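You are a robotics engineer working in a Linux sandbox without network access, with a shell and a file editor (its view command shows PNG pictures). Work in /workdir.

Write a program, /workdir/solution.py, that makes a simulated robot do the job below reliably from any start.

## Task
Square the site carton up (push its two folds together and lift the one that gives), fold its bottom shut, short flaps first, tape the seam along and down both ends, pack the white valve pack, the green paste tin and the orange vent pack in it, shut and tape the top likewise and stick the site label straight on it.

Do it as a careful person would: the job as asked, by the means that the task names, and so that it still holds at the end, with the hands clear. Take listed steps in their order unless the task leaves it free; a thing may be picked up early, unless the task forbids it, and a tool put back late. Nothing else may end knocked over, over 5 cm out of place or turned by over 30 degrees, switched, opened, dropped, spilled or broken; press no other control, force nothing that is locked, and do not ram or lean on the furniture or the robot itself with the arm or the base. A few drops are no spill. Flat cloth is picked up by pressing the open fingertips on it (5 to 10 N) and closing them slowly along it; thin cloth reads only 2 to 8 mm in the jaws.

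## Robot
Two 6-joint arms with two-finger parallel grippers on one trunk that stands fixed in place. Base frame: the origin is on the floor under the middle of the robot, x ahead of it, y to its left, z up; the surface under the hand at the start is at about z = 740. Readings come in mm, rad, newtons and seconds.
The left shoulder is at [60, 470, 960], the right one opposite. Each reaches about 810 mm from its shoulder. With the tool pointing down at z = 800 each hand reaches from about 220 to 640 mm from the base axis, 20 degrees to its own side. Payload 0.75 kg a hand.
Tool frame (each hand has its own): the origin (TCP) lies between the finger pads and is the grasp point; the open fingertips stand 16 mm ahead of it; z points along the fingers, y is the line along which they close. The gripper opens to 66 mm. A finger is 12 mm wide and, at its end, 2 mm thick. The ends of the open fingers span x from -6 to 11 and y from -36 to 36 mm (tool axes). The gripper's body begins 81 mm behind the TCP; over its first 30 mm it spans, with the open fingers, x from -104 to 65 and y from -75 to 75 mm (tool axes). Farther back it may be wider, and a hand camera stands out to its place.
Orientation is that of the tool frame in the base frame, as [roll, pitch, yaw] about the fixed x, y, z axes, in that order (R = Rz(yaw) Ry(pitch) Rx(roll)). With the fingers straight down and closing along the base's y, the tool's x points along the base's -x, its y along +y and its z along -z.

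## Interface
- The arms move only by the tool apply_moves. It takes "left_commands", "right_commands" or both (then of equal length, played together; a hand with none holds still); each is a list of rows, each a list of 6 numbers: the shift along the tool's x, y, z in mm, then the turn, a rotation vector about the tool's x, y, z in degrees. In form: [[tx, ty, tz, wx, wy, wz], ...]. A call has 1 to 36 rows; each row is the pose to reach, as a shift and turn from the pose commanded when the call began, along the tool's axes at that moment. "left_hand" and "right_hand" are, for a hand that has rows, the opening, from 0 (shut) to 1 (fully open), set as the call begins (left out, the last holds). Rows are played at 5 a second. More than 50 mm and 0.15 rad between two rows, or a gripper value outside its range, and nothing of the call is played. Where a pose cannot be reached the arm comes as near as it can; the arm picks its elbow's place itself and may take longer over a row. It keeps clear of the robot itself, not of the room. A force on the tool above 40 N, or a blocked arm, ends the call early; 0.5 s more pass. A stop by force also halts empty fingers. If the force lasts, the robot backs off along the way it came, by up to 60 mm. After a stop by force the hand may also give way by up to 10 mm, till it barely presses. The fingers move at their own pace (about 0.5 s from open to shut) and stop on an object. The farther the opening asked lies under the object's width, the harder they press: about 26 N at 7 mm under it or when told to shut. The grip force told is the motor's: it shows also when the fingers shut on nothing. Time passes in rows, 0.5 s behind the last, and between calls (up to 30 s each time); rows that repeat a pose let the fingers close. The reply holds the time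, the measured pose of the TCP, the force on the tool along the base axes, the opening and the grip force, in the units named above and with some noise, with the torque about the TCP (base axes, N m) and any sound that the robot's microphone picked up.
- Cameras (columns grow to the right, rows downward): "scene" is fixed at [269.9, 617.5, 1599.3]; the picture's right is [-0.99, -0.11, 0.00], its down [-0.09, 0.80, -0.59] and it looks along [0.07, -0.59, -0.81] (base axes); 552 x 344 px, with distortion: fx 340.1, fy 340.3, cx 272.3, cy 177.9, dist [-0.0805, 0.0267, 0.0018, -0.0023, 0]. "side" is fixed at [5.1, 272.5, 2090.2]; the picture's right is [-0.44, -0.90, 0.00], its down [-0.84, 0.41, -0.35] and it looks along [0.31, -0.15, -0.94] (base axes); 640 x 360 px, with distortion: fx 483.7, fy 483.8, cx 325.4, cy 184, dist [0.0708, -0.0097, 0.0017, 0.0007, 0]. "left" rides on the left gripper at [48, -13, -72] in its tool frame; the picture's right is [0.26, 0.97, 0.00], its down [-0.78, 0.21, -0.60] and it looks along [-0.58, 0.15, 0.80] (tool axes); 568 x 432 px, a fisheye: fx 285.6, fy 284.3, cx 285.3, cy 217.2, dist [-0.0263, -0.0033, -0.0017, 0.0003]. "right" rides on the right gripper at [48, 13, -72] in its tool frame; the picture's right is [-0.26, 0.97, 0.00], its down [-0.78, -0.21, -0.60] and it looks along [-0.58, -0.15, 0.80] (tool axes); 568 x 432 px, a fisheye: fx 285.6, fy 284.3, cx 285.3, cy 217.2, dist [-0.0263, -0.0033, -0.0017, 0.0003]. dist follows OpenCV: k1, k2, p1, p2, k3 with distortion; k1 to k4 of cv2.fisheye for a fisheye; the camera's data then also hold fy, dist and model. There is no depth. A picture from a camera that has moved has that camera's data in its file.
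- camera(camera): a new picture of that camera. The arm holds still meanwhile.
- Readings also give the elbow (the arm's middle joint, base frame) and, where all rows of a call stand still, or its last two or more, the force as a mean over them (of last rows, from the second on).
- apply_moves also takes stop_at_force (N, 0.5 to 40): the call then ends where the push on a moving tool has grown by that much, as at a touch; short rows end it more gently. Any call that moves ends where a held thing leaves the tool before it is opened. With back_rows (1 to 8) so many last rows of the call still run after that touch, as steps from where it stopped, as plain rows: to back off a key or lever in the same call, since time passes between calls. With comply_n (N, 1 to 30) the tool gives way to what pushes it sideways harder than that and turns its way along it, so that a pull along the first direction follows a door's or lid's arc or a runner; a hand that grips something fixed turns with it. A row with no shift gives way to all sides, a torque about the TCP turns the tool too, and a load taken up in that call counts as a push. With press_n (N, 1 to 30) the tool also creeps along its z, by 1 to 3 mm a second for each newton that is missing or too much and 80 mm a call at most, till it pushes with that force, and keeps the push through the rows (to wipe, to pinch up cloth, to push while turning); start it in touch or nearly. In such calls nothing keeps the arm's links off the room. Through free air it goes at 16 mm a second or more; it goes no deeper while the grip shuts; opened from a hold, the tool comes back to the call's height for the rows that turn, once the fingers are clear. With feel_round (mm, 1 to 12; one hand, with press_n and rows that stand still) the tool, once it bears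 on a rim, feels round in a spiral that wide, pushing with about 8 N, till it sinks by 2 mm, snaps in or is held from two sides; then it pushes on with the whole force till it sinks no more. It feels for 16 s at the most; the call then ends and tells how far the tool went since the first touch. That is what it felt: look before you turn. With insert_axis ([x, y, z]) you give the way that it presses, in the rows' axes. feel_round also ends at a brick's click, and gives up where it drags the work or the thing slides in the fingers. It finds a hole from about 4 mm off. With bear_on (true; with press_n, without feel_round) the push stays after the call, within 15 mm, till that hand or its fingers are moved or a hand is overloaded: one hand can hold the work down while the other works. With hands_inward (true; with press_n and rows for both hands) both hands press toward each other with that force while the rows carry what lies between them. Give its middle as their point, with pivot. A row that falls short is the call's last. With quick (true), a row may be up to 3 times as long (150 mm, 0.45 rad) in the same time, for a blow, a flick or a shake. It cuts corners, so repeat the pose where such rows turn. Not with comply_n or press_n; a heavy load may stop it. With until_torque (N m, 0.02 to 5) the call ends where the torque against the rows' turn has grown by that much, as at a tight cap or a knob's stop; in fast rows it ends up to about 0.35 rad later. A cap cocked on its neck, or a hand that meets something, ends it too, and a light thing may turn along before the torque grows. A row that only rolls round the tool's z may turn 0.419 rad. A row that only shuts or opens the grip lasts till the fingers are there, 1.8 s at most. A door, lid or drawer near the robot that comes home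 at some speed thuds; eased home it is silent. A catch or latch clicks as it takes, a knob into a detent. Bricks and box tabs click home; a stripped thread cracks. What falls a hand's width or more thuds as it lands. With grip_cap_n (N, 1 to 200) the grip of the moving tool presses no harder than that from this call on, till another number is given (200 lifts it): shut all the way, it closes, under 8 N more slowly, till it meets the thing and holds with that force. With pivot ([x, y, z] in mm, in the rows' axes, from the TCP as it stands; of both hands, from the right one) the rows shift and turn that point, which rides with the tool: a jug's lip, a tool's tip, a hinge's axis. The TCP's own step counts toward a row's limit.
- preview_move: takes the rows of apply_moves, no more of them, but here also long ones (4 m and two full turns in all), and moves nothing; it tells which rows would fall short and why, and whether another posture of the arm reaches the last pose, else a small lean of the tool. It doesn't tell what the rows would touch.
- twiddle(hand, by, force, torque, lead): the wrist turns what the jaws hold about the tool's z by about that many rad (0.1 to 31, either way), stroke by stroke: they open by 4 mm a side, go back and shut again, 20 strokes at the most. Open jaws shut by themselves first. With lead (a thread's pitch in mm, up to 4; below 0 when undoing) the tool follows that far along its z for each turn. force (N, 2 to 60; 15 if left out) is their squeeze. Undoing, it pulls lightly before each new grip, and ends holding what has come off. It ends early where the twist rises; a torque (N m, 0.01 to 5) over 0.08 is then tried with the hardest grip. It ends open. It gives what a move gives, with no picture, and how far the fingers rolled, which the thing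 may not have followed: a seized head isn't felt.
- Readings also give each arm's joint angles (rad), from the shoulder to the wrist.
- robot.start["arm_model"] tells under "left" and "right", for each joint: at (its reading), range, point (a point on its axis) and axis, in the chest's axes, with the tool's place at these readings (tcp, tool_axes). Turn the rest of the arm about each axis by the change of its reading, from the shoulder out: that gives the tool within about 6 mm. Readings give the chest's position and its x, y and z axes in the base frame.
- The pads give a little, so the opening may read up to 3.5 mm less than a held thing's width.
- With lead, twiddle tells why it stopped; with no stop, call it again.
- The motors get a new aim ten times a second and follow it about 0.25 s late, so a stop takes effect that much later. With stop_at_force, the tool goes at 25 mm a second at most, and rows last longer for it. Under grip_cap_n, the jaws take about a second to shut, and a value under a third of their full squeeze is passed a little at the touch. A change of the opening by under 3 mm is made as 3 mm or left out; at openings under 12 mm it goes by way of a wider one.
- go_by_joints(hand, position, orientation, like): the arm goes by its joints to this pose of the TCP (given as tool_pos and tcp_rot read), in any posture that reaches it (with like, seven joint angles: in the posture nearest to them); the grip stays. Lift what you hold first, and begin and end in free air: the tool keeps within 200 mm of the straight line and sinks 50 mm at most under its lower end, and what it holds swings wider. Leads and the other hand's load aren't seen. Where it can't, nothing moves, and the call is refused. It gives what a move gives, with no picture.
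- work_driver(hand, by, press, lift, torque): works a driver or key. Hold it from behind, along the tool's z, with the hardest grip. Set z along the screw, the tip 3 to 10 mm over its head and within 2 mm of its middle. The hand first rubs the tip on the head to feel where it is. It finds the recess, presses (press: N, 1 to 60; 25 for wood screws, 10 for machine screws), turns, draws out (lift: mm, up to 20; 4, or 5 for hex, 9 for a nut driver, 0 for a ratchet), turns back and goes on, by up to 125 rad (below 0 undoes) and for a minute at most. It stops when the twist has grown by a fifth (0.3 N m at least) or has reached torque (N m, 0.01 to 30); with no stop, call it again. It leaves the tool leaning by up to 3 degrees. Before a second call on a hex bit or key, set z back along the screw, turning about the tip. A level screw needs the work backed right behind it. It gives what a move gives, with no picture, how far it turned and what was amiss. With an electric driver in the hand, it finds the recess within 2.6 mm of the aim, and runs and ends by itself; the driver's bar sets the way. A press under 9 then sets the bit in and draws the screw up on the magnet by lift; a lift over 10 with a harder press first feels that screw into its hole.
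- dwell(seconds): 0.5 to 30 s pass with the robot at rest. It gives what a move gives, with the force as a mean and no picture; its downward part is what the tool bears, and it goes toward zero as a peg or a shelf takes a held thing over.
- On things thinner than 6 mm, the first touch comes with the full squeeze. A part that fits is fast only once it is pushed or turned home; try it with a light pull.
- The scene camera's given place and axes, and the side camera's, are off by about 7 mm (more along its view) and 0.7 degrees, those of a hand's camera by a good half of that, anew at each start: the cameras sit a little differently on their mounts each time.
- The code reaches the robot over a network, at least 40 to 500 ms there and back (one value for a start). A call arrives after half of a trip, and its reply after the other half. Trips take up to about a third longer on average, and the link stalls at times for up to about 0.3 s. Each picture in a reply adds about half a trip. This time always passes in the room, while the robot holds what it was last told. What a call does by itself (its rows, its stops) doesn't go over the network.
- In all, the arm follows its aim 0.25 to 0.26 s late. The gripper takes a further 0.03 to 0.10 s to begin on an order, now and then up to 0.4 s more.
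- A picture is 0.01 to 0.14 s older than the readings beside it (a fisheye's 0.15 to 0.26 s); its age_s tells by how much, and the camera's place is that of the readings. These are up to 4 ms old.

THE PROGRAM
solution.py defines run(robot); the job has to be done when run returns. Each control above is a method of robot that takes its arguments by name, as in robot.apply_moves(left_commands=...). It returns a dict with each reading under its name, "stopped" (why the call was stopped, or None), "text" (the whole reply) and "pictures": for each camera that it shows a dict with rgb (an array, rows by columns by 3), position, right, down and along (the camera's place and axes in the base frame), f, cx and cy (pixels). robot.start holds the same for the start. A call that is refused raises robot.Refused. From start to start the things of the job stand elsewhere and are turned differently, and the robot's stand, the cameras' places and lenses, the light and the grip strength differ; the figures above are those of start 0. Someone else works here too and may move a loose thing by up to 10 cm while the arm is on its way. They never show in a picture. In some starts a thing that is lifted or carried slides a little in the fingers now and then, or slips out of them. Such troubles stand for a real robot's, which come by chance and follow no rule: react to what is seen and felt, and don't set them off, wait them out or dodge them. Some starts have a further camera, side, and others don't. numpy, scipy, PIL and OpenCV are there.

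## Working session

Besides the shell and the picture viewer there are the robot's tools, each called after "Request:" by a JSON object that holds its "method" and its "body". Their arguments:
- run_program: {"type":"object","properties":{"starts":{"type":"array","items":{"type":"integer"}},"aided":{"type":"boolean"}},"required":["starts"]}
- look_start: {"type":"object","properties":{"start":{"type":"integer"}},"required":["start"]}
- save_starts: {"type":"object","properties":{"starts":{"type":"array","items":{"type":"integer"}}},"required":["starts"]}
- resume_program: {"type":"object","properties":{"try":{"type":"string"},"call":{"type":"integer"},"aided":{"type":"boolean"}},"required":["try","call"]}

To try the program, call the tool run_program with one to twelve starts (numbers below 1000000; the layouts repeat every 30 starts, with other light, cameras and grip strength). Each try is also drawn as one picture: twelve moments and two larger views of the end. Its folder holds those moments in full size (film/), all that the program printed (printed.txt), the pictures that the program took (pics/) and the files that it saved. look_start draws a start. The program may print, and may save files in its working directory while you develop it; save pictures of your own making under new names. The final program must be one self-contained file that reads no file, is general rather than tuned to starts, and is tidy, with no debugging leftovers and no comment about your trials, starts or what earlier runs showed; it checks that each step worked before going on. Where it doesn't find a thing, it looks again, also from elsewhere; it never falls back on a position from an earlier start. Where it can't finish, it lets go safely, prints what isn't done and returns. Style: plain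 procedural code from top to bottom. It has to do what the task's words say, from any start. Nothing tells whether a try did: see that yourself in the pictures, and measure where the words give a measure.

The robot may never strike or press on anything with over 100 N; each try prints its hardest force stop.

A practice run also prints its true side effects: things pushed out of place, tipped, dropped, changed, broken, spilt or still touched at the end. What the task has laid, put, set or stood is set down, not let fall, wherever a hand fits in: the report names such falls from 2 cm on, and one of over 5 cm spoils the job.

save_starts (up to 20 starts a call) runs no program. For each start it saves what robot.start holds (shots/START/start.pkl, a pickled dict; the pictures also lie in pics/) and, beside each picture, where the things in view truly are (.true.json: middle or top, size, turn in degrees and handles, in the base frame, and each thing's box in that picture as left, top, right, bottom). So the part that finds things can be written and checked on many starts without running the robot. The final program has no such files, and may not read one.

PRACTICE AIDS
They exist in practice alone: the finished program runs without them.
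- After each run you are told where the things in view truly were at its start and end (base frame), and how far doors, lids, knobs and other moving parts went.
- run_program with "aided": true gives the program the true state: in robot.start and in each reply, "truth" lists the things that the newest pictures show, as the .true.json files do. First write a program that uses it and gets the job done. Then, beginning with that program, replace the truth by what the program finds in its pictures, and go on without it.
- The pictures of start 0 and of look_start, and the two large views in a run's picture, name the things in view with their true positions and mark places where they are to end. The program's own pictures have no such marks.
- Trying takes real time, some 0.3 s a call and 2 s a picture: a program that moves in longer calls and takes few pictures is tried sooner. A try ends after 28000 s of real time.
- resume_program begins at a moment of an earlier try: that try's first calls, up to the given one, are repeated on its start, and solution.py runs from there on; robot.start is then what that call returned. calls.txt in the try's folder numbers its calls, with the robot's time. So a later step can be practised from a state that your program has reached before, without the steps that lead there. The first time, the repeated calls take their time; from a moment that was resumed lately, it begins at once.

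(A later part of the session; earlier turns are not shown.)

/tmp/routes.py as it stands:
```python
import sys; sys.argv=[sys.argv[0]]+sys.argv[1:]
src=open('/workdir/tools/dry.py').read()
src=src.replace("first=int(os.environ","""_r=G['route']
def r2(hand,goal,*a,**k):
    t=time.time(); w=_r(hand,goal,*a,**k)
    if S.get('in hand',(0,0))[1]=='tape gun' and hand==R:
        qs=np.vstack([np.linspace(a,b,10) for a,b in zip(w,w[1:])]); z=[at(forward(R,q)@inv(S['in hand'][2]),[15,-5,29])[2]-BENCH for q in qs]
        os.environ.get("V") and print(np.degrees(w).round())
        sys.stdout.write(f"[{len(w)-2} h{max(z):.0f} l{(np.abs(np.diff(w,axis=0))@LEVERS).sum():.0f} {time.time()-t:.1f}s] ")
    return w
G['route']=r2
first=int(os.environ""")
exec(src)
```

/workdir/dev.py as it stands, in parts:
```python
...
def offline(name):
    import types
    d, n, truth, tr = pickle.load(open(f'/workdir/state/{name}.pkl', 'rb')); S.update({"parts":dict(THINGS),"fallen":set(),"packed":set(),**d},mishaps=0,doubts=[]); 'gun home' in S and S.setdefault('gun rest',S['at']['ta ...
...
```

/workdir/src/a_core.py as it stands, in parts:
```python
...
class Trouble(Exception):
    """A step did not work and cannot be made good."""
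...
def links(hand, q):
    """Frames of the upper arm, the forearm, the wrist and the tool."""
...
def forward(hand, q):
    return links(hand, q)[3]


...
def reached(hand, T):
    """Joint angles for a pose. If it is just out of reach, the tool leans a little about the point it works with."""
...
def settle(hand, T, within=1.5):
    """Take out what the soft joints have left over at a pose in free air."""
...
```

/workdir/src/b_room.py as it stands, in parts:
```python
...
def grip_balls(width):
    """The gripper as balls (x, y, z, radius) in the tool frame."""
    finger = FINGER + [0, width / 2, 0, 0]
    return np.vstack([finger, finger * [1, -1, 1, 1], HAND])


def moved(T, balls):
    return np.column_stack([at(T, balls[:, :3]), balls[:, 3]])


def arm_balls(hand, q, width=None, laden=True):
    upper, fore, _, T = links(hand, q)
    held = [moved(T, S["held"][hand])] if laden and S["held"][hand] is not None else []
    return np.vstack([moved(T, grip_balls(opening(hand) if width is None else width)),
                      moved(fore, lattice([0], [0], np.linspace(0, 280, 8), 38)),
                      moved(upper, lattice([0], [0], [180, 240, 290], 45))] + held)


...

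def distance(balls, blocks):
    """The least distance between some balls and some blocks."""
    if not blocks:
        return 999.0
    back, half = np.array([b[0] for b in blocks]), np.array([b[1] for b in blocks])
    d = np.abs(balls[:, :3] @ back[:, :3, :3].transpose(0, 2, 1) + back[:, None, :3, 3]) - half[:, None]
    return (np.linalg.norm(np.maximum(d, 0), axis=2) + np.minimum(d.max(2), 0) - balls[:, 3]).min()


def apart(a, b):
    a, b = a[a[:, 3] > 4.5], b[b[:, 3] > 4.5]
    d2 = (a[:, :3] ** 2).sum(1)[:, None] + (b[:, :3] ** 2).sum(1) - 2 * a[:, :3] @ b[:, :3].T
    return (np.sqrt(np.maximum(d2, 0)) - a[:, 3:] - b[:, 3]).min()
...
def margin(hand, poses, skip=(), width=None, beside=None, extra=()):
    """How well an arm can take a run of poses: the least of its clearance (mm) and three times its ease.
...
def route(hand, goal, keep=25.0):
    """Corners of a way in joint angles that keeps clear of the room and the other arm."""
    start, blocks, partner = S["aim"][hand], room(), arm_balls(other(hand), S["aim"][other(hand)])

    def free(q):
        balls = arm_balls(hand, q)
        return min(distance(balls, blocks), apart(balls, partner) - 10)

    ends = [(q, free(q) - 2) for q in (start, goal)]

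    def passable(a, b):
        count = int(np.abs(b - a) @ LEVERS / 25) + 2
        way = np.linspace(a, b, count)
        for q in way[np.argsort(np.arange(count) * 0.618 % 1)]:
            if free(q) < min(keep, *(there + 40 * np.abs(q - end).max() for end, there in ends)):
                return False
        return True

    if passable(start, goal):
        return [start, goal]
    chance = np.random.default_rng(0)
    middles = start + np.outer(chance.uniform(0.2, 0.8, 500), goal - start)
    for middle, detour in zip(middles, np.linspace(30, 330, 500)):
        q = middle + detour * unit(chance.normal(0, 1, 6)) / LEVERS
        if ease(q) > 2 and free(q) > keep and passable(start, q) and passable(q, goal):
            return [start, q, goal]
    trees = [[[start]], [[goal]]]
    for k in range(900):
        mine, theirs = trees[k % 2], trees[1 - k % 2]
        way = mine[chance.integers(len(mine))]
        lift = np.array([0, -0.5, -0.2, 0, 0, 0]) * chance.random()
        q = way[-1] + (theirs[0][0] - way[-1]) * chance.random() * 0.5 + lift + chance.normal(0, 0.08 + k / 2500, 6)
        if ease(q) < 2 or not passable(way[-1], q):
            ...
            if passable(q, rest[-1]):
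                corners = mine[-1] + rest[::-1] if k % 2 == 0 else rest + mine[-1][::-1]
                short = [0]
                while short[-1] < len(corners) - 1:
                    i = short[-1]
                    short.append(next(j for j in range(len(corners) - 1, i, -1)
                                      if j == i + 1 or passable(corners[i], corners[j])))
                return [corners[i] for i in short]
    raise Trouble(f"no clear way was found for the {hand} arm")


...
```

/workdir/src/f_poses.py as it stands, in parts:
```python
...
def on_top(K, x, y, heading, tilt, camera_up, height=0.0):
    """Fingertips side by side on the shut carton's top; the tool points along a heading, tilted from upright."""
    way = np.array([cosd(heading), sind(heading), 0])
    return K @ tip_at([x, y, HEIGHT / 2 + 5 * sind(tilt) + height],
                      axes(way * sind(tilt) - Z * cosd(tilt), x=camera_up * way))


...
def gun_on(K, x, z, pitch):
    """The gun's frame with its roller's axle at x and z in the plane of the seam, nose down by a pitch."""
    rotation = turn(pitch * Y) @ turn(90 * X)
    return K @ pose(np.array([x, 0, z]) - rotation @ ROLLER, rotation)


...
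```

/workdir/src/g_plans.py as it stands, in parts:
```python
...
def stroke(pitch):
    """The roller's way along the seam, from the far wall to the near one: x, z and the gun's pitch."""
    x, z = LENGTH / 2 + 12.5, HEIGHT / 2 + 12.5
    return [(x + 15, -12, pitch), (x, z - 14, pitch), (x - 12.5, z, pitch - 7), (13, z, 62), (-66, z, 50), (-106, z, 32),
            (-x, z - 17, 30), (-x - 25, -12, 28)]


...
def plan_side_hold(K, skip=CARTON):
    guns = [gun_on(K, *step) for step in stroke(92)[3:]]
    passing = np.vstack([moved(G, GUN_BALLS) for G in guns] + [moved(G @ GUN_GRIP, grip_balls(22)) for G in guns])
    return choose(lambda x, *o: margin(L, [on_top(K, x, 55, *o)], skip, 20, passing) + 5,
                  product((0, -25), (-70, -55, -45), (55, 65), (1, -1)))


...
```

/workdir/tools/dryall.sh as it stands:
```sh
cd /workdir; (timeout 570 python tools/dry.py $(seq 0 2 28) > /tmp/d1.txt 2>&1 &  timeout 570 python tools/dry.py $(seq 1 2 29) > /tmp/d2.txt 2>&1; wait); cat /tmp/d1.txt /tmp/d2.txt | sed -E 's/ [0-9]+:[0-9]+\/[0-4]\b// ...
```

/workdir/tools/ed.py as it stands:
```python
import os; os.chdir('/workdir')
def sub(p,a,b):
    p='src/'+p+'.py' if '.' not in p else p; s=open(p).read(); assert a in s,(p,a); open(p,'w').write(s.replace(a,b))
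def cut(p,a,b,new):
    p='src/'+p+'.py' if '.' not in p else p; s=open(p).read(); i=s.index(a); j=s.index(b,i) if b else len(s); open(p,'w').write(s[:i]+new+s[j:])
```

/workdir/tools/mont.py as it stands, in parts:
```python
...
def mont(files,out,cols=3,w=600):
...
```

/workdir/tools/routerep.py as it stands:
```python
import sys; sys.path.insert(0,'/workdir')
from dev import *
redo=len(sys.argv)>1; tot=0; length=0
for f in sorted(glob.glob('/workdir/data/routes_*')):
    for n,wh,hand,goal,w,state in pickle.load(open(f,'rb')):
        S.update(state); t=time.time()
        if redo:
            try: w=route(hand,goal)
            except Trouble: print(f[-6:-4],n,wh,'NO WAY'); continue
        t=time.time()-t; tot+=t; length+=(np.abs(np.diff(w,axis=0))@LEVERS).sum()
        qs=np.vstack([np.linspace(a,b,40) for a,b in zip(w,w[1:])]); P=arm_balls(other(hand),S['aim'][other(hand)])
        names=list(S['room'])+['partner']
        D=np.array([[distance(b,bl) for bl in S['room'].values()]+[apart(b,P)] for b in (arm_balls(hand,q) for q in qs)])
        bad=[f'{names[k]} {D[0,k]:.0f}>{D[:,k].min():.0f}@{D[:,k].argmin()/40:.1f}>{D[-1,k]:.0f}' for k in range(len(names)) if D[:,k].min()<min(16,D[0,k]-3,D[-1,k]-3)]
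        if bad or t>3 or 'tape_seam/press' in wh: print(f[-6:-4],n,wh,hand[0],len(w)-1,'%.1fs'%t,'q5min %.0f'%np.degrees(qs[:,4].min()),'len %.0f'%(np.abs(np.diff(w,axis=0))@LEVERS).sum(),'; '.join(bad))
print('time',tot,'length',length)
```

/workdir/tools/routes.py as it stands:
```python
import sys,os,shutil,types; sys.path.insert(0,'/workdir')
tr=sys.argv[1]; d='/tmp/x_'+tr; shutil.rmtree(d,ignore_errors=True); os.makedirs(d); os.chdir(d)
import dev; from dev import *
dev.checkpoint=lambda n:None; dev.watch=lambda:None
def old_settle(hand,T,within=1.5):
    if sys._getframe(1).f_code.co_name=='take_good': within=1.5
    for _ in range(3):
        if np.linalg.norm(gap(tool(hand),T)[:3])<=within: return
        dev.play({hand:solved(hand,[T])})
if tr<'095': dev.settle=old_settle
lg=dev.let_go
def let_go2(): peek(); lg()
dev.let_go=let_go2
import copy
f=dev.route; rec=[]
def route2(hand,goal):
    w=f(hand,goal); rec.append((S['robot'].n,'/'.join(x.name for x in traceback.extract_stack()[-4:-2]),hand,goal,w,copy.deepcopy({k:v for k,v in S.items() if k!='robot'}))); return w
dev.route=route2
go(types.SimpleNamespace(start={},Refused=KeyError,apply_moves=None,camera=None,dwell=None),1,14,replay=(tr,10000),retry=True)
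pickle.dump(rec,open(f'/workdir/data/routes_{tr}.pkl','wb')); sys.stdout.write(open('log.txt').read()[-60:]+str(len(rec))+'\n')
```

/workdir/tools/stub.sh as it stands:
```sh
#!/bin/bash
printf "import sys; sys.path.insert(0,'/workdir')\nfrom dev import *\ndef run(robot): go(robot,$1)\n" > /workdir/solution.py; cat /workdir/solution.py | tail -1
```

Request:
{"method": "resume_program", "body": {"try": "093_start78", "call": 314}}

```text
start 78: the program ran to its end; ended at 606 s after 4 calls; force stops 1, the hardest at 40 N; side effects: site gun is still touched; picture: runs/095_start78/film.png
truly, at the start (base frame, mm): site carton middle [463.0, -67.0, 742.0], turned -84.0 degrees; white valve pack middle [387.0, 284.0, 759.0], turned 30.0 degrees; site carton inside top [418.0, -71.0, 818.0], turned -84.0 degrees; green paste tin middle [644.0, 158.0, 758.0], turned 81.0 degrees; orange vent pack middle [287.0, 13.0, 756.0], turned 73.0 degrees; site label middle [484.0, 141.0, 815.0], turned -95.0 degrees; site carton front bottom flap middle [374.0, -75.0, 742.0], turned to 0.0 degrees (shut 90.0, open 0.0); site carton left bottom flap middle [375.0, -40.0, 748.0], turned to 0.0 degrees (shut 90.0, open 0.0); site carton back bottom flap middle [389.0, -224.0, 751.0], turned to 0.0 degrees (shut 90.0, open 0.0); site carton right bottom flap middle [396.0, -259.0, 744.0], turned to -0.0 degrees (shut 90.0, open 0.0); site carton left wall middle [459.0, -32.0, 748.0], turned to 2.0 degrees (shut 90.0, open 0.0); site carton back wall middle [477.0, -216.0, 751.0], turned to 178.0 degrees (shut 90.0, open 0.0); site carton right wall middle [481.0, -251.0, 744.0], turned to 2.0 degrees (shut 90.0, open 0.0); label feeder middle [510.0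, 139.0, 777.0], turned -95.0 degrees; site carton left top flap middle [544.0, -23.0, 748.0], turned to 0.0 degrees (shut 90.0, open 0.0); site carton front top flap middle [551.0, -58.0, 742.0], turned to 0.0 degrees (shut 90.0, open 0.0)
truly, at the end (base frame, mm): site carton middle [378.0, -234.0, 866.0], turned -23.0 degrees; white valve pack middle [387.0, 284.0, 759.0], turned 30.0 degrees; site carton inside top [407.0, -163.0, 911.0], turned -23.0 degrees; green paste tin middle [644.0, 158.0, 758.0], turned 81.0 degrees; orange vent pack middle [285.0, 177.0, 756.0], turned 73.0 degrees; site label middle [484.0, 141.0, 815.0], turned -95.0 degrees; blue tape gun middle [389.0, -159.0, 1080.0], turned -26.0 degrees; site carton left bottom flap middle [338.0, -132.0, 913.0], turned to 90.0 degrees (shut 90.0, open 0.0); site carton back bottom flap middle [418.0, -125.0, 917.0], turned to 90.3 degrees (shut 90.0, open 0.0); site carton front bottom flap middle [392.0, -198.0, 917.0], turned to 90.3 degrees (shut 90.0, open 0.0); site carton right bottom flap middle [472.0, -191.0, 913.0], turned to 90.0 degrees (shut 90.0, open 0.0); site carton left wall middle [302.0, -118.0, 866.0], turned to 91.9 degrees (shut 90.0, open 0.0); site carton back wall middle [432.0, -90.0, 866.0], turned to 88.1 degrees (shut 90.0, open 0.0); site carton right wall middle [508.0, -205.0, 866.0], turned to 91.9 degrees (shut 90.0, open 0.0); site carton left top flap middle [302.0, -118.0, 782.0], turned to 0.0 degrees (shut 90.0, open 0.0); site carton back top flap middle [432.0, -91.0, 778.0], turned to 1.0 degrees (shut 90.0, open 0.0)
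truly, parts that move: site carton front bottom flap turns from 90 (shut) to 0 (open) degrees: 0 at the start, -6.7 to 90.3 on the way, 90.3 at the end; site carton left bottom flap turns from 90 (shut) to 0 (open) degrees: 0 at the start, 0 to 136.1 on the way, 90 at the end; site carton back bottom flap turns from 90 (shut) to 0 (open) degrees: 0 at the start, -0.2 to 90.3 on the way, 90.3 at the end; site carton right bottom flap turns from 90 (shut) to 0 (open) degrees: -0 at the start, -0 to 136.3 on the way, 90 at the end; site carton left wall turns from 90 (shut) to 0 (open) degrees: 2 at the start, 2 to 133.5 on the way, 91.9 at the end; site carton back wall turns from 90 (shut) to 0 (open) degrees: 178 at the start, 46.5 to 178 on the way, 88.1 at the end; site carton right wall turns from 90 (shut) to 0 (open) degrees: 2 at the start, 2 to 133.5 on the way, 91.9 at the end; site carton left top flap turns from 90 (shut) to 0 (open) degrees: 0 at the start, 0 to 0 on the way, 0 at the end
clock: 605.7
left_tool_pos: [220.7, -126.2, 1160.8]
left_tcp_rot: [2.574, -0.931, -0.032]
left_force: [-0.7, -6.9, 4.1]
left_moment: [0.11, 0.12, 0.12]
left_grip_width: 19.9
left_finger_force: 0.0
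left_joint angles: [1.511, 0.485, 0.0, 0.871, -0.791, 1.075, -1.827]
left_elbow: [71.0, 278.1, 1198.0]
right_tool_pos: [351.0, -128.7, 1126.4]
right_tcp_rot: [-2.52, 0.627, -1.608]
right_force: [0.5, 0.4, 1.5]
right_moment: [0.03, 0.06, 0.0]
right_grip_width: 21.7
right_finger_force: 27.4
right_joint angles: [0.97, -0.183, 0.0, 1.78, -0.354, 0.752, -0.199]
right_elbow: [62.0, -467.2, 1266.2]
left joints allow a turn about the tool's z of: [1.222, -4.887]
chest position: [-0.1, 0.2, 959.9]
chest axes: [[1.0, 0.0, 0.0], [0.0, 1.0, 0.0], [0.0, 0.0, 1.0]]
heard: rip
stops so far: 1, the hardest at 40 N
stopped in row 9 (left hand): the force on the tool passed its limit at 40 N (the readings are from after the stop); the commanded pose is now the measured one
```

```bash
cd /workdir && ls runs/095_start78/pics | tail -9; python3 - <<'EOF'
import cv2,glob,sys
sys.path.insert(0,'/workdir/tools'); from mont import mont
fs=sorted(glob.glob('/workdir/runs/095_start78/pics/*.png'))[-4:]
mont([cv2.imread(f) for f in fs],'/workdir/view/a.png',2,640)
EOF
cat > /tmp/t.py <<'EOF'
import sys; sys.path.insert(0,'/workdir')
from dev import *
for n,wh,hand,goal,w,state in pickle.load(open('/workdir/data/routes_094_start78.pkl','rb')):
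    if n==307: S.update(state)
qL=np.array([1.511, 0.485, 0.871, -0.791, 1.075, -1.827])+S['offset'][L]; qR=np.array([0.97, -0.183, 1.78, -0.354, 0.752, -0.199])+S['offset'][R]
a,b=arm_balls(L,qL),arm_balls(R,qR)
d=np.linalg.norm(a[:,None,:3]-b[:,:3],axis=2)-a[:,3:]-b[:,3]
for k in np.argsort(d.ravel())[:8]:
    i,j=np.unravel_index(k,d.shape); print(round(d[i,j]),'L',at(inv(forward(L,qL)),a[i,:3]).round(),a[i,3],'R',at(inv(forward(R,qR)),b[j,:3]).round(),b[j,3],j,len(b))
print([x[:3,3].round() for x in links(R,qR)],[x[:3,3].round() for x in links(L,qL)])
print('in R fore frame', at(inv(links(R,qR)[1]),a[d.min(1).argmin(),:3]))
EOF
python3 /tmp/t.py
```

```text
357_scene.json
357_scene.png
358_side.json
358_side.png
359_left.json
359_left.png
360_right.json
360_right.png
9 L [ 7. 19. 14.] 1.0 R [-11.  64. -86.] 11.0 92 180
9 L [ 7. 19. 14.] 1.0 R [-11.  64. -86.] 11.0 92 180
11 L [ 3. 19. 14.] 1.0 R [-11.  64. -86.] 11.0 92 180
11 L [ 3. 19. 14.] 1.0 R [-11.  64. -86.] 11.0 92 180
14 L [-1. 19. 14.] 1.0 R [-11.  64. -86.] 11.0 92 180
14 L [-1. 19. 14.] 1.0 R [-11.  64. -86.] 11.0 92 180
15 L [ 9. 20.  4.] 2.0 R [-11.  64. -86.] 11.0 92 180
16 L [ 9. 22.  4.] 2.0 R [-11.  64. -86.] 11.0 92 180
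[array([  60., -471.,  961.]), array([  64., -469., 1267.]), array([ 235., -224., 1259.]), array([ 351., -135., 1122.])] [array([ 60., 471., 960.]), array([  72.,  278., 1197.]), array([  90.,  -14., 1262.]), array([ 223., -121., 1157.])]
in R fore frame [ 96.1  49.7 364.5]
```

View /workdir/view/a.png

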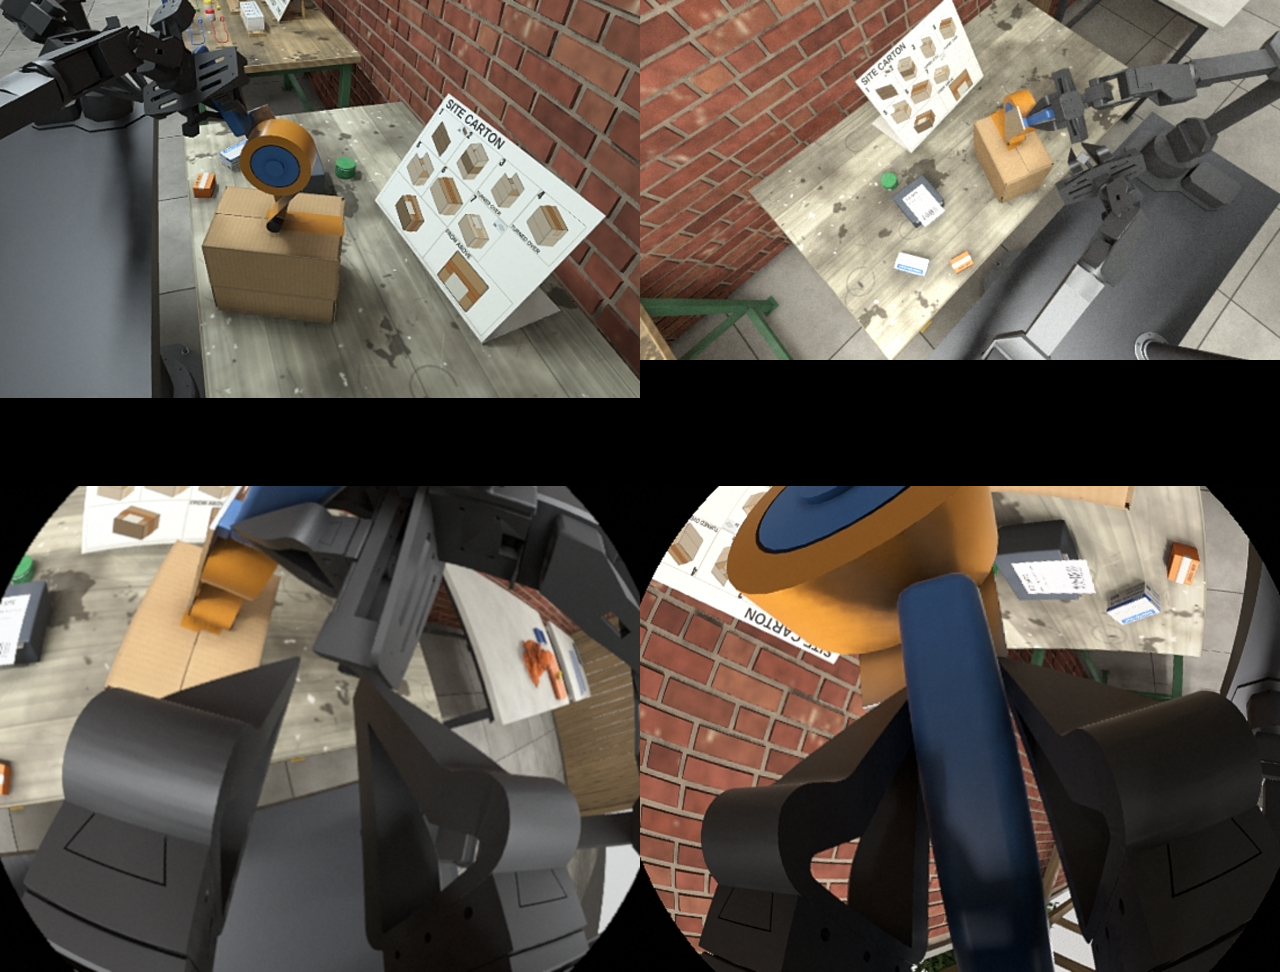

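```bash
cd /workdir && grep -n "apart(" src/*.py && cat > /tmp/t.py <<'EOF'
import sys; sys.path.insert(0,'/workdir')
import dev
from dev import *
def full(a, b):
    d2 = (a[:, :3] ** 2).sum(1)[:, None] + (b[:, :3] ** 2).sum(1) - 2 * a[:, :3] @ b[:, :3].T
    return (np.sqrt(np.maximum(d2, 0)) - a[:, 3:] - b[:, 3]).min()
old=dev.apart
for f in sorted(glob.glob('/workdir/data/routes_*')):
    for n,wh,hand,goal,w,state in pickle.load(open(f,'rb')):
        if 'tape_seam/press' not in wh: continue
        S.update(state); K=S['carton']['K']
        guns = [gun_on(K, *step) for step in stroke(92)[3:]]
        passing = np.vstack([moved(G, GUN_BALLS) for G in guns] + [moved(G @ GUN_GRIP, grip_balls(22)) for G in guns])
        for fn in (old,full):
            dev.apart=fn
            print(n,[round(margin(L,[on_top(K,x,55,*o)],CARTON,20,passing)+5) for x,*o in product((0, -25), (-70, -55, -45), (55, 65), (1, -1))])
EOF
python3 /tmp/t.py
```

```text
src/b_room.py:53:def apart(a, b):
src/b_room.py:81:        least = min(least, distance(balls, blocks), 999 if beside is None else apart(balls, beside))
src/b_room.py:104:        return min(distance(balls, blocks), apart(balls, partner) - 10)
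src/b_room.py:150:        if min(apart(arm_balls(hand, q), beside) for q in solved(hand, poses)) < 45:
345 [40, 37, 52, 50, 45, 44, 49, 47, 38, 36, 40, 39, 50, 48, 56, 54, 40, 38, 45, 44, 33, 31, 38, 36]
345 [35, 35, 36, 36, 32, 32, 33, 33, 30, 30, 31, 31, 39, 40, 40, 40, 37, 36, 37, 37, 32, 31, 35, 35]
722 [-315, -315, -315, -315, 17, 32, -4, 33, 24, 36, 9, 39, 13, 14, -6, 14, 16, 38, -3, 44, 19, 31, 9, 36]
722 [-315, -315, -315, -315, 17, 32, -4, 33, 24, 30, 9, 31, 13, 14, -6, 14, 16, 36, -3, 37, 19, 31, 9, 35]
342 [37, 34, 49, 48, 45, 44, 49, 47, 38, 36, 40, 39, 50, 48, 56, 54, 40, 38, 45, 44, 33, 31, 38, 36]
342 [35, 34, 36, 36, 32, 32, 33, 33, 30, 30, 31, 31, 39, 40, 40, 40, 37, 36, 37, 37, 32, 31, 35, 35]
757 [-315, -315, -315, -315, 31, 29, 32, 32, 38, 36, 40, 39, 16, 15, 16, 17, 40, 38, 45, 44, 33, 31, 38, 36]
757 [-315, -315, -315, -315, 31, 29, 32, 32, 30, 30, 31, 31, 16, 15, 16, 17, 37, 36, 37, 37, 32, 31, 35, 35]
333 [41, 39, 54, 52, 45, 44, 49, 47, 38, 36, 37, 37, 50, 48, 56, 54, 40, 38, 45, 44, 33, 31, 35, 34]
333 [35, 35, 36, 36, 32, 32, 33, 33, 30, 30, 31, 31, 39, 40, 40, 40, 37, 36, 37, 37, 32, 31, 35, 34]
733 [-315, -315, -315, -315, 11, 23, -16, 23, 11, 36, -16, 23, -54, -58, -51, -50, 11, 38, -16, 21, 11, 31, -6, 21]
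733 [-315, -315, -315, -315, 11, 23, -16, 23, 11, 30, -16, 23, -54, -58, -51, -50, 11, 36, -16, 21, 11, 31, -6, 21]
307 [56, 55, 61, 60, 45, 44, 49, 47, 32, 35, 18, 17, 50, 48, 56, 54, 40, 38, 45, 44, 22, 24, 19, 17]
307 [35, 35, 36, 36, 32, 32, 33, 33, 30, 30, 18, 17, 39, 40, 40, 40, 37, 36, 37, 37, 22, 24, 19, 17]
719 [-315, -315, -315, -315, 28, 37, 16, 38, 29, 36, 16, 39, 22, 22, 5, 20, 20, 38, 1, 44, 23, 31, 8, 36]
719 [-315, -315, -315, -315, 28, 32, 16, 33, 29, 30, 16, 31, 22, 22, 5, 20, 20, 36, 1, 37, 23, 31, 8, 35]
```

```bash
cd /workdir && python3 - <<'EOF'
import sys,re,glob; sys.path.insert(0,'tools')
from ed import *
sub('src/b_room.py','''def distance(balls, blocks):
    """The least distance between some balls and some blocks."""
    if not blocks:
        return 999.0
    back, half''','''def distances(balls, blocks):
    """For each of some blocks, the least distance to some balls."""
    back, half''')
sub('src/b_room.py','''np.minimum(d.max(2), 0) - balls[:, 3]).min()


def apart(a, b):
    a, b = a[a[:, 3] > 4.5], b[b[:, 3] > 4.5]
''','''np.minimum(d.max(2), 0) - balls[:, 3]).min(1)


def distance(balls, blocks):
    return distances(balls, blocks).min() if blocks else 999.0


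def apart(a, b):
''')
sub('src/b_room.py','''    """Corners of a way in joint angles that keeps clear of the room and the other arm."""''','''    """Corners of a way in joint angles that keeps clear of the room and the other arm.

    Only toward its ends does it come closer, and only to what is close there."""''')
sub('src/b_room.py','return min(distance(balls, blocks), apart(balls, partner) - 10)','return np.r_[distances(balls, blocks), apart(balls, partner) - 10]')
sub('src/b_room.py','''            if free(q) < min(keep, *(there + 40 * np.abs(q - end).max() for end, there in ends)):
''','''            allowed = np.minimum(*(there + 40 * np.abs(q - end).max() for end, there in ends))
            if (free(q) < np.minimum(keep, allowed)).any():
''')
sub('src/b_room.py','free(q) > keep and','free(q).min() > keep and')
sub('src/g_plans.py','product((0, -25), (-70, -55, -45), (55, 65), (1, -1)))','product((0, -25), (-70, -55, -45), (55, 65), (-1, 1)))')
EOF
python3 tools/routerep.py redo; bash tools/dryall.sh
```

```text
61 345 tape_seam/press_down l 4 1.2s q5min 50 len 3121 
61 388 turn_over/carry_by_edges l 2 4.1s q5min 16 len 1881 
61 722 tape_seam/press_down l 4 0.5s q5min 27 len 1718 
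69 342 tape_seam/press_down l 4 1.3s q5min 48 len 3116 
69 385 turn_over/carry_by_edges l 2 4.1s q5min 16 len 1867 
69 757 tape_seam/press_down l 4 1.2s q5min 35 len 2717 
69 809 attempt/stick_label l 2 8.2s q5min 37 len 2204 
73 333 tape_seam/press_down l 4 1.2s q5min 51 len 3126 
73 375 turn_over/carry_by_edges l 2 6.9s q5min 31 len 2245 
73 733 tape_seam/press_down l 5 0.4s q5min 27 len 2039 
78 307 tape_seam/press_down l 6 0.8s q5min 45 len 3629 
78 352 turn_over/carry_by_edges l 2 7.4s q5min 30 len 2422 
78 719 tape_seam/press_down l 4 0.8s q5min 26 len 2118 
time 97.93050909042358 length 729750.4454751492
0 pics 96 1:106/13 8:67/8
2 pics 93 8:70/6
4 pics 93 8:68/5
6 pics 88 1:77/8 8:65/5
8 pics 96 8:70/6
10 pics 93 7:95/5 8:74/9
12 pics 93
14 pics 93 8:72/6
     move_good/take_good l:feeder -2
16 pics 99 1:119/22 8:79/5
18 pics 93
     square_up/open_fold r:tape gun 4
20 pics 96
22 pics 99 8:69/8
24 pics 96 8:73/8
26 pics 90
28 pics 93 8:72/7
1 pics 90 1:90/7
     square_up/open_fold r:tape gun 4
3 pics 95 8:67/8
5 pics 93 8:67/6
7 pics 93 8:71/8
9 pics 93
     square_up/open_fold r:tape gun 4; turn_over/carry_by_edges r:carton 3
11 pics 93 1:95/5 8:68/7
13 pics 93 8:74/5
     move_good/travel l:feeder 3; turn_over/carry_by_edges r:carton 4
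15 pics 93 8:67/7
17 pics 101 1:109/7 8:67/7
19 pics 90
21 pics 93 1:105/6 6:54/5
23 pics 93
25 pics 93 8:70/5
27 pics 85 8:74/6
     square_up/open_fold r:tape gun 4
29 pics 92 8:92/6
     shove_good/shove l:valve pack -17; ease_off/withdraw l:ease 4; move_good/travel l:feeder 1
```

```bash
cd /workdir && python3 - <<'EOF'
import sys,re,glob; sys.path.insert(0,'tools')
from ed import *
sub('src/b_room.py','chance = np.random.default_rng(0)','chance = np.random.default_rng(S["mishaps"])')
sub('src/b_room.py','''    raise Trouble(f"no clear way''','''    if keep > 10:
        return route(hand, goal, keep / 2)
    raise Trouble(f"no clear way''')
EOF
bash tools/stub.sh "0,14,retry=True"
```

```text
def run(robot): go(robot,0,14,retry=True)
```

Request:
{"method": "run_program", "body": {"starts": [62,63,65,66,67,68,72,75,76,77,79,82], "aided": true}}

```text
start 62: the program ran to its end; ended at 1702 s after 874 calls; force stops 0; side effects: none; picture: runs/096_start62/film.png
truly, at the start (base frame, mm): site carton middle [440.0, -182.0, 742.0], turned -64.0 degrees; white valve pack middle [422.0, 49.0, 759.0], turned -157.0 degrees; site carton inside top [400.0, -201.0, 818.0], turned -64.0 degrees; green paste tin middle [297.0, 72.0, 758.0], turned 47.0 degrees; orange vent pack middle [311.0, 218.0, 756.0], turned 43.0 degrees; site label middle [556.0, 100.0, 815.0], turned -59.0 degrees; site carton left bottom flap middle [349.0, -188.0, 748.0], turned to 0.0 degrees (shut 90.0, open 0.0); site carton front bottom flap middle [361.0, -221.0, 742.0], turned to 0.0 degrees (shut 90.0, open 0.0); site carton left wall middle [425.0, -150.0, 748.0], turned to 2.0 degrees (shut 90.0, open 0.0); site carton back bottom flap middle [427.0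, -355.0, 751.0], turned to 0.0 degrees (shut 90.0, open 0.0); site carton back wall middle [507.0, -316.0, 751.0], turned to 178.0 degrees (shut 90.0, open 0.0); site carton right bottom flap middle [446.0, -385.0, 744.0], turned to -0.0 degrees (shut 90.0, open 0.0); site carton left top flap middle [501.0, -112.0, 748.0], turned to 0.0 degrees (shut 90.0, open 0.0); site carton front top flap middle [520.0, -142.0, 742.0], turned to 0.0 degrees (shut 90.0, open 0.0); site carton right wall middle [523.0, -347.0, 744.0], turned to 2.0 degrees (shut 90.0, open 0.0); label feeder middle [578.0, 113.0, 777.0], turned -59.0 degrees
truly, at the end (base frame, mm): site carton middle [473.0, -107.0, 792.0], turned -41.0 degrees; white valve pack middle [385.0, -110.0, 766.0], turned -129.0 degrees; site carton inside top [423.0, -165.0, 748.0], turned -41.0 degrees; green paste tin middle [495.0, -183.0, 765.0], turned -12.0 degrees; orange vent pack middle [441.0, -144.0, 759.0], turned 49.0 degrees; site label middle [444.0, -140.0, 845.0], turned -131.0 degrees; blue tape gun middle [470.0, -559.0, 769.0], turned 28.0 degrees; site carton back top flap middle [396.0, -193.0, 843.0], turned to 90.2 degrees (shut 90.0, open 0.0); site carton right top flap middle [478.0, -213.0, 839.0], turned to 90.0 degrees (shut 90.0, open 0.0); site carton back wall middle [371.0, -222.0, 792.0], turned to 89.3 degrees (shut 90.0, open 0.0)
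truly, parts that move: site carton left bottom flap turns from 90 (shut) to 0 (open) degrees: 0 at the start, 0 to 132.4 on the way, 89.7 at the end; site carton front bottom flap turns from 90 (shut) to 0 (open) degrees: 0 at the start, -3.6 to 90.3 on the way, 90 at the end; site carton left wall turns from 90 (shut) to 0 (open) degrees: 2 at the start, 2 to 135 on the way, 90.7 at the end; site carton back bottom flap turns from 90 (shut) to 0 (open) degrees: 0 at the start, 0 to 90.3 on the way, 90 at the end; site carton back wall turns from 90 (shut) to 0 (open) degrees: 178 at the start, 45 to 178 on the way, 89.3 at the end; site carton right bottom flap turns from 90 (shut) to 0 (open) degrees: -0 at the start, -0.1 to 136.9 on the way, 89.7 at the end; site carton left top flap turns from 90 (shut) to 0 (open) degrees: 0 at the start, -0.4 to 130 on the way, 90 at the end; site carton front top flap turns from 90 (shut) to 0 (open) degrees: 0 at the start, -1.1 to 90.3 on the way, 90.3 at the end

start 63: the program ran to its end; ended at 1908 s after 878 calls; force stops 0; side effects: none; picture: runs/096_start63/film.png
truly, at the start (base frame, mm): site carton middle [415.0, 25.0, 742.0], turned -90.0 degrees; white valve pack middle [358.0, 182.0, 759.0], turned 168.0 degrees; site carton inside top [370.0, 25.0, 818.0], turned -90.0 degrees; green paste tin middle [583.0, 135.0, 758.0], turned -13.0 degrees; orange vent pack middle [320.0, 335.0, 756.0], turned 155.0 degrees; site label middle [530.0, 250.0, 815.0], turned -90.0 degrees; label feeder middle [556.0, 250.0, 777.0], turned -90.0 degrees; site carton front bottom flap middle [326.0, 25.0, 742.0], turned to 0.0 degrees (shut 90.0, open 0.0); site carton left bottom flap middle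 [330.0, 60.0, 748.0], turned to 0.0 degrees (shut 90.0, open 0.0); site carton back bottom flap middle [326.0, -125.0, 751.0], turned to 0.0 degrees (shut 90.0, open 0.0); site carton left wall middle [415.0, 60.0, 748.0], turned to 2.0 degrees (shut 90.0, open 0.0); site carton right bottom flap middle [330.0, -160.0, 744.0], turned to -0.0 degrees (shut 90.0, open 0.0); site carton back wall middle [415.0, -125.0, 751.0], turned to 178.0 degrees (shut 90.0, open 0.0); site carton right wall middle [415.0, -160.0, 744.0], turned to 2.0 degrees (shut 90.0, open 0.0); site carton left top flap middle [500.0, 60.0, 748.0], turned to 0.0 degrees (shut 90.0, open 0.0); site carton front top flap middle [504.0, 25.0, 742.0], turned to 0.0 degrees (shut 90.0, open 0.0)
truly, at the end (base frame, mm): site carton middle [465.0, -104.0, 792.0], turned -43.0 degrees; white valve pack middle [372.0, -104.0, 766.0], turned 48.0 degrees; green paste tin middle [482.0, -181.0, 765.0], turned -104.0 degrees; orange vent pack middle [428.0, -139.0, 759.0], turned 47.0 degrees; site label middle [435.0, -131.0, 845.0], turned -133.0 degrees; blue tape gun middle [433.0, -380.0, 769.0], turned 16.0 degrees; site carton right top flap middle [466.0, -209.0, 839.0], turned to 90.0 degrees (shut 90.0, open 0.0); site carton back top flap middle [384.0, -187.0, 843.0], turned to 90.1 degrees (shut 90.0, open 0.0); site carton back wall middle [358.0, -215.0, 792.0], turned to 89.1 degrees (shut 90.0, open 0.0); site carton right wall middle [493.0, -236.0, 792.0], turned to 90.9 degrees (shut 90.0, open 0.0)
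truly, parts that move: site carton front bottom flap turns from 90 (shut) to 0 (open) degrees: 0 at the start, -3.1 to 90.3 on the way, 90 at the end; site carton left bottom flap turns from 90 (shut) to 0 (open) degrees: 0 at the start, 0 to 140.6 on the way, 89.7 at the end; site carton back bottom flap turns from 90 (shut) to 0 (open) degrees: 0 at the start, -0.4 to 90.3 on the way, 90 at the end; site carton left wall turns from 90 (shut) to 0 (open) degrees: 2 at the start, 2 to 135 on the way, 90.9 at the end; site carton right bottom flap turns from 90 (shut) to 0 (open) degrees: -0 at the start, -0 to 139.7 on the way, 89.7 at the end; site carton back wall turns from 90 (shut) to 0 (open) degrees: 178 at the start, 45 to 178 on the way, 89.1 at the end; site carton right wall turns from 90 (shut) to 0 (open) degrees: 2 at the start, 2 to 135 on the way, 90.9 at the end; site carton left top flap turns from 90 (shut) to 0 (open) degrees: 0 at the start, 0 to 127.1 on the way, 90 at the end

start 65: the program ran to its end; ended at 2086 s after 889 calls; force stops 0; side effects: none; picture: runs/096_start65/film.png
truly, at the start (base frame, mm): site carton middle [423.0, -116.0, 742.0], turned -94.0 degrees; white valve pack middle [445.0, 146.0, 759.0], turned 69.0 degrees; site carton inside top [378.0, -113.0, 818.0], turned -94.0 degrees; green paste tin middle [532.0, 293.0, 758.0], turned 38.0 degrees; orange vent pack middle [309.0, 281.0, 756.0], turned -130.0 degrees; site label middle [562.0, 133.0, 815.0], turned -76.0 degrees; site carton left bottom flap middle [340.0, -75.0, 748.0], turned to 0.0 degrees (shut 90.0, open 0.0); site carton front bottom flap middle [334.0, -110.0, 742.0], turned to 0.0 degrees (shut 90.0, open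 0.0); site carton left wall middle [425.0, -81.0, 748.0], turned to 2.0 degrees (shut 90.0, open 0.0); site carton back bottom flap middle [325.0, -260.0, 751.0], turned to 0.0 degrees (shut 90.0, open 0.0); site carton back wall middle [414.0, -265.0, 751.0], turned to 178.0 degrees (shut 90.0, open 0.0); site carton left top flap middle [510.0, -86.0, 748.0], turned to 0.0 degrees (shut 90.0, open 0.0); site carton front top flap middle [512.0, -121.0, 742.0], turned to 0.0 degrees (shut 90.0, open 0.0); site carton back top flap middle [502.0, -271.0, 751.0], turned to 0.0 degrees (shut 90.0, open 0.0); label feeder middle [588.0, 139.0, 777.0], turned -76.0 degrees; carton leaflet middle [677.0, -189.0, 873.0], turned -102.0 degrees
truly, at the end (base frame, mm): site carton middle [462.0, -99.0, 792.0], turned -42.0 degrees; white valve pack middle [370.0, -99.0, 766.0], turned 46.0 degrees; site carton inside top [411.0, -155.0, 748.0], turned -42.0 degrees; green paste tin middle [479.0, -175.0, 765.0], turned 28.0 degrees; orange vent pack middle [426.0, -134.0, 759.0], turned -134.0 degrees; site label middle [429.0, -132.0, 845.0], turned -131.0 degrees; blue tape gun middle [499.0, -511.0, 769.0], turned -1.0 degrees; site carton right top flap middle [465.0, -203.0, 839.0], turned to 90.0 degrees (shut 90.0, open 0.0); site carton back top flap middle [382.0, -181.0, 843.0], turned to 90.2 degrees (shut 90.0, open 0.0); site carton back wall middle [356.0, -210.0, 792.0], turned to 88.6 degrees (shut 90.0, open 0.0)
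truly, parts that move: site carton left bottom flap turns from 90 (shut) to 0 (open) degrees: 0 at the start, -1.8 to 139.8 on the way, 89.7 at the end; site carton front bottom flap turns from 90 (shut) to 0 (open) degrees: 0 at the start, -5.4 to 90.3 on the way, 90 at the end; site carton left wall turns from 90 (shut) to 0 (open) degrees: 2 at the start, 2 to 135 on the way, 91.4 at the end; site carton back bottom flap turns from 90 (shut) to 0 (open) degrees: 0 at the start, -2.6 to 90.3 on the way, 90 at the end; site carton back wall turns from 90 (shut) to 0 (open) degrees: 178 at the start, 45 to 178 on the way, 88.6 at the end; site carton left top flap turns from 90 (shut) to 0 (open) degrees: 0 at the start, -0.9 to 132.4 on the way, 90 at the end; site carton front top flap turns from 90 (shut) to 0 (open) degrees: 0 at the start, -1 to 90.3 on the way, 90.3 at the end; site carton back top flap turns from 90 (shut) to 0 (open) degrees: 0 at the start, -0.3 to 90.3 on the way, 90.2 at the end

start 66: the program ran to its end; ended at 1892 s after 860 calls; force stops 0; side effects: none; picture: runs/096_start66/film.png
truly, at the start (base frame, mm): white valve pack middle [357.0, 89.0, 759.0], turned 55.0 degrees; site carton inside top [484.0, -220.0, 818.0], turned -101.0 degrees; green paste tin middle [457.0, 204.0, 758.0], turned -17.0 degrees; orange vent pack middle [562.0, 146.0, 756.0], turned -82.0 degrees; site label middle [580.0, 0.0, 815.0], turned -90.0 degrees; site carton left bottom flap middle [452.0, -178.0, 748.0], turned to 0.0 degrees (shut 90.0, open 0.0); site carton front bottom flap middle [441.0, -211.0, 742.0], turned to 0.0 degrees (shut 90.0, open 0.0); site carton left wall middle [535.0, -194.0, 748.0],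 turned to 2.0 degrees (shut 90.0, open 0.0); site carton back bottom flap middle [413.0, -359.0, 751.0], turned to 0.0 degrees (shut 90.0, open 0.0); site carton right bottom flap middle [410.0, -394.0, 744.0], turned to -0.0 degrees (shut 90.0, open 0.0); site carton back wall middle [500.0, -376.0, 751.0], turned to 178.0 degrees (shut 90.0, open 0.0); site carton left top flap middle [618.0, -210.0, 748.0], turned to 0.0 degrees (shut 90.0, open 0.0); site carton right wall middle [493.0, -410.0, 744.0], turned to 2.0 degrees (shut 90.0, open 0.0); site carton front top flap middle [615.0, -245.0, 742.0], turned to 0.0 degrees (shut 90.0, open 0.0); label feeder middle [606.0, 0.0, 777.0], turned -90.0 degrees; site carton back top flap middle [587.0, -392.0, 751.0], turned to 0.0 degrees (shut 90.0, open 0.0)
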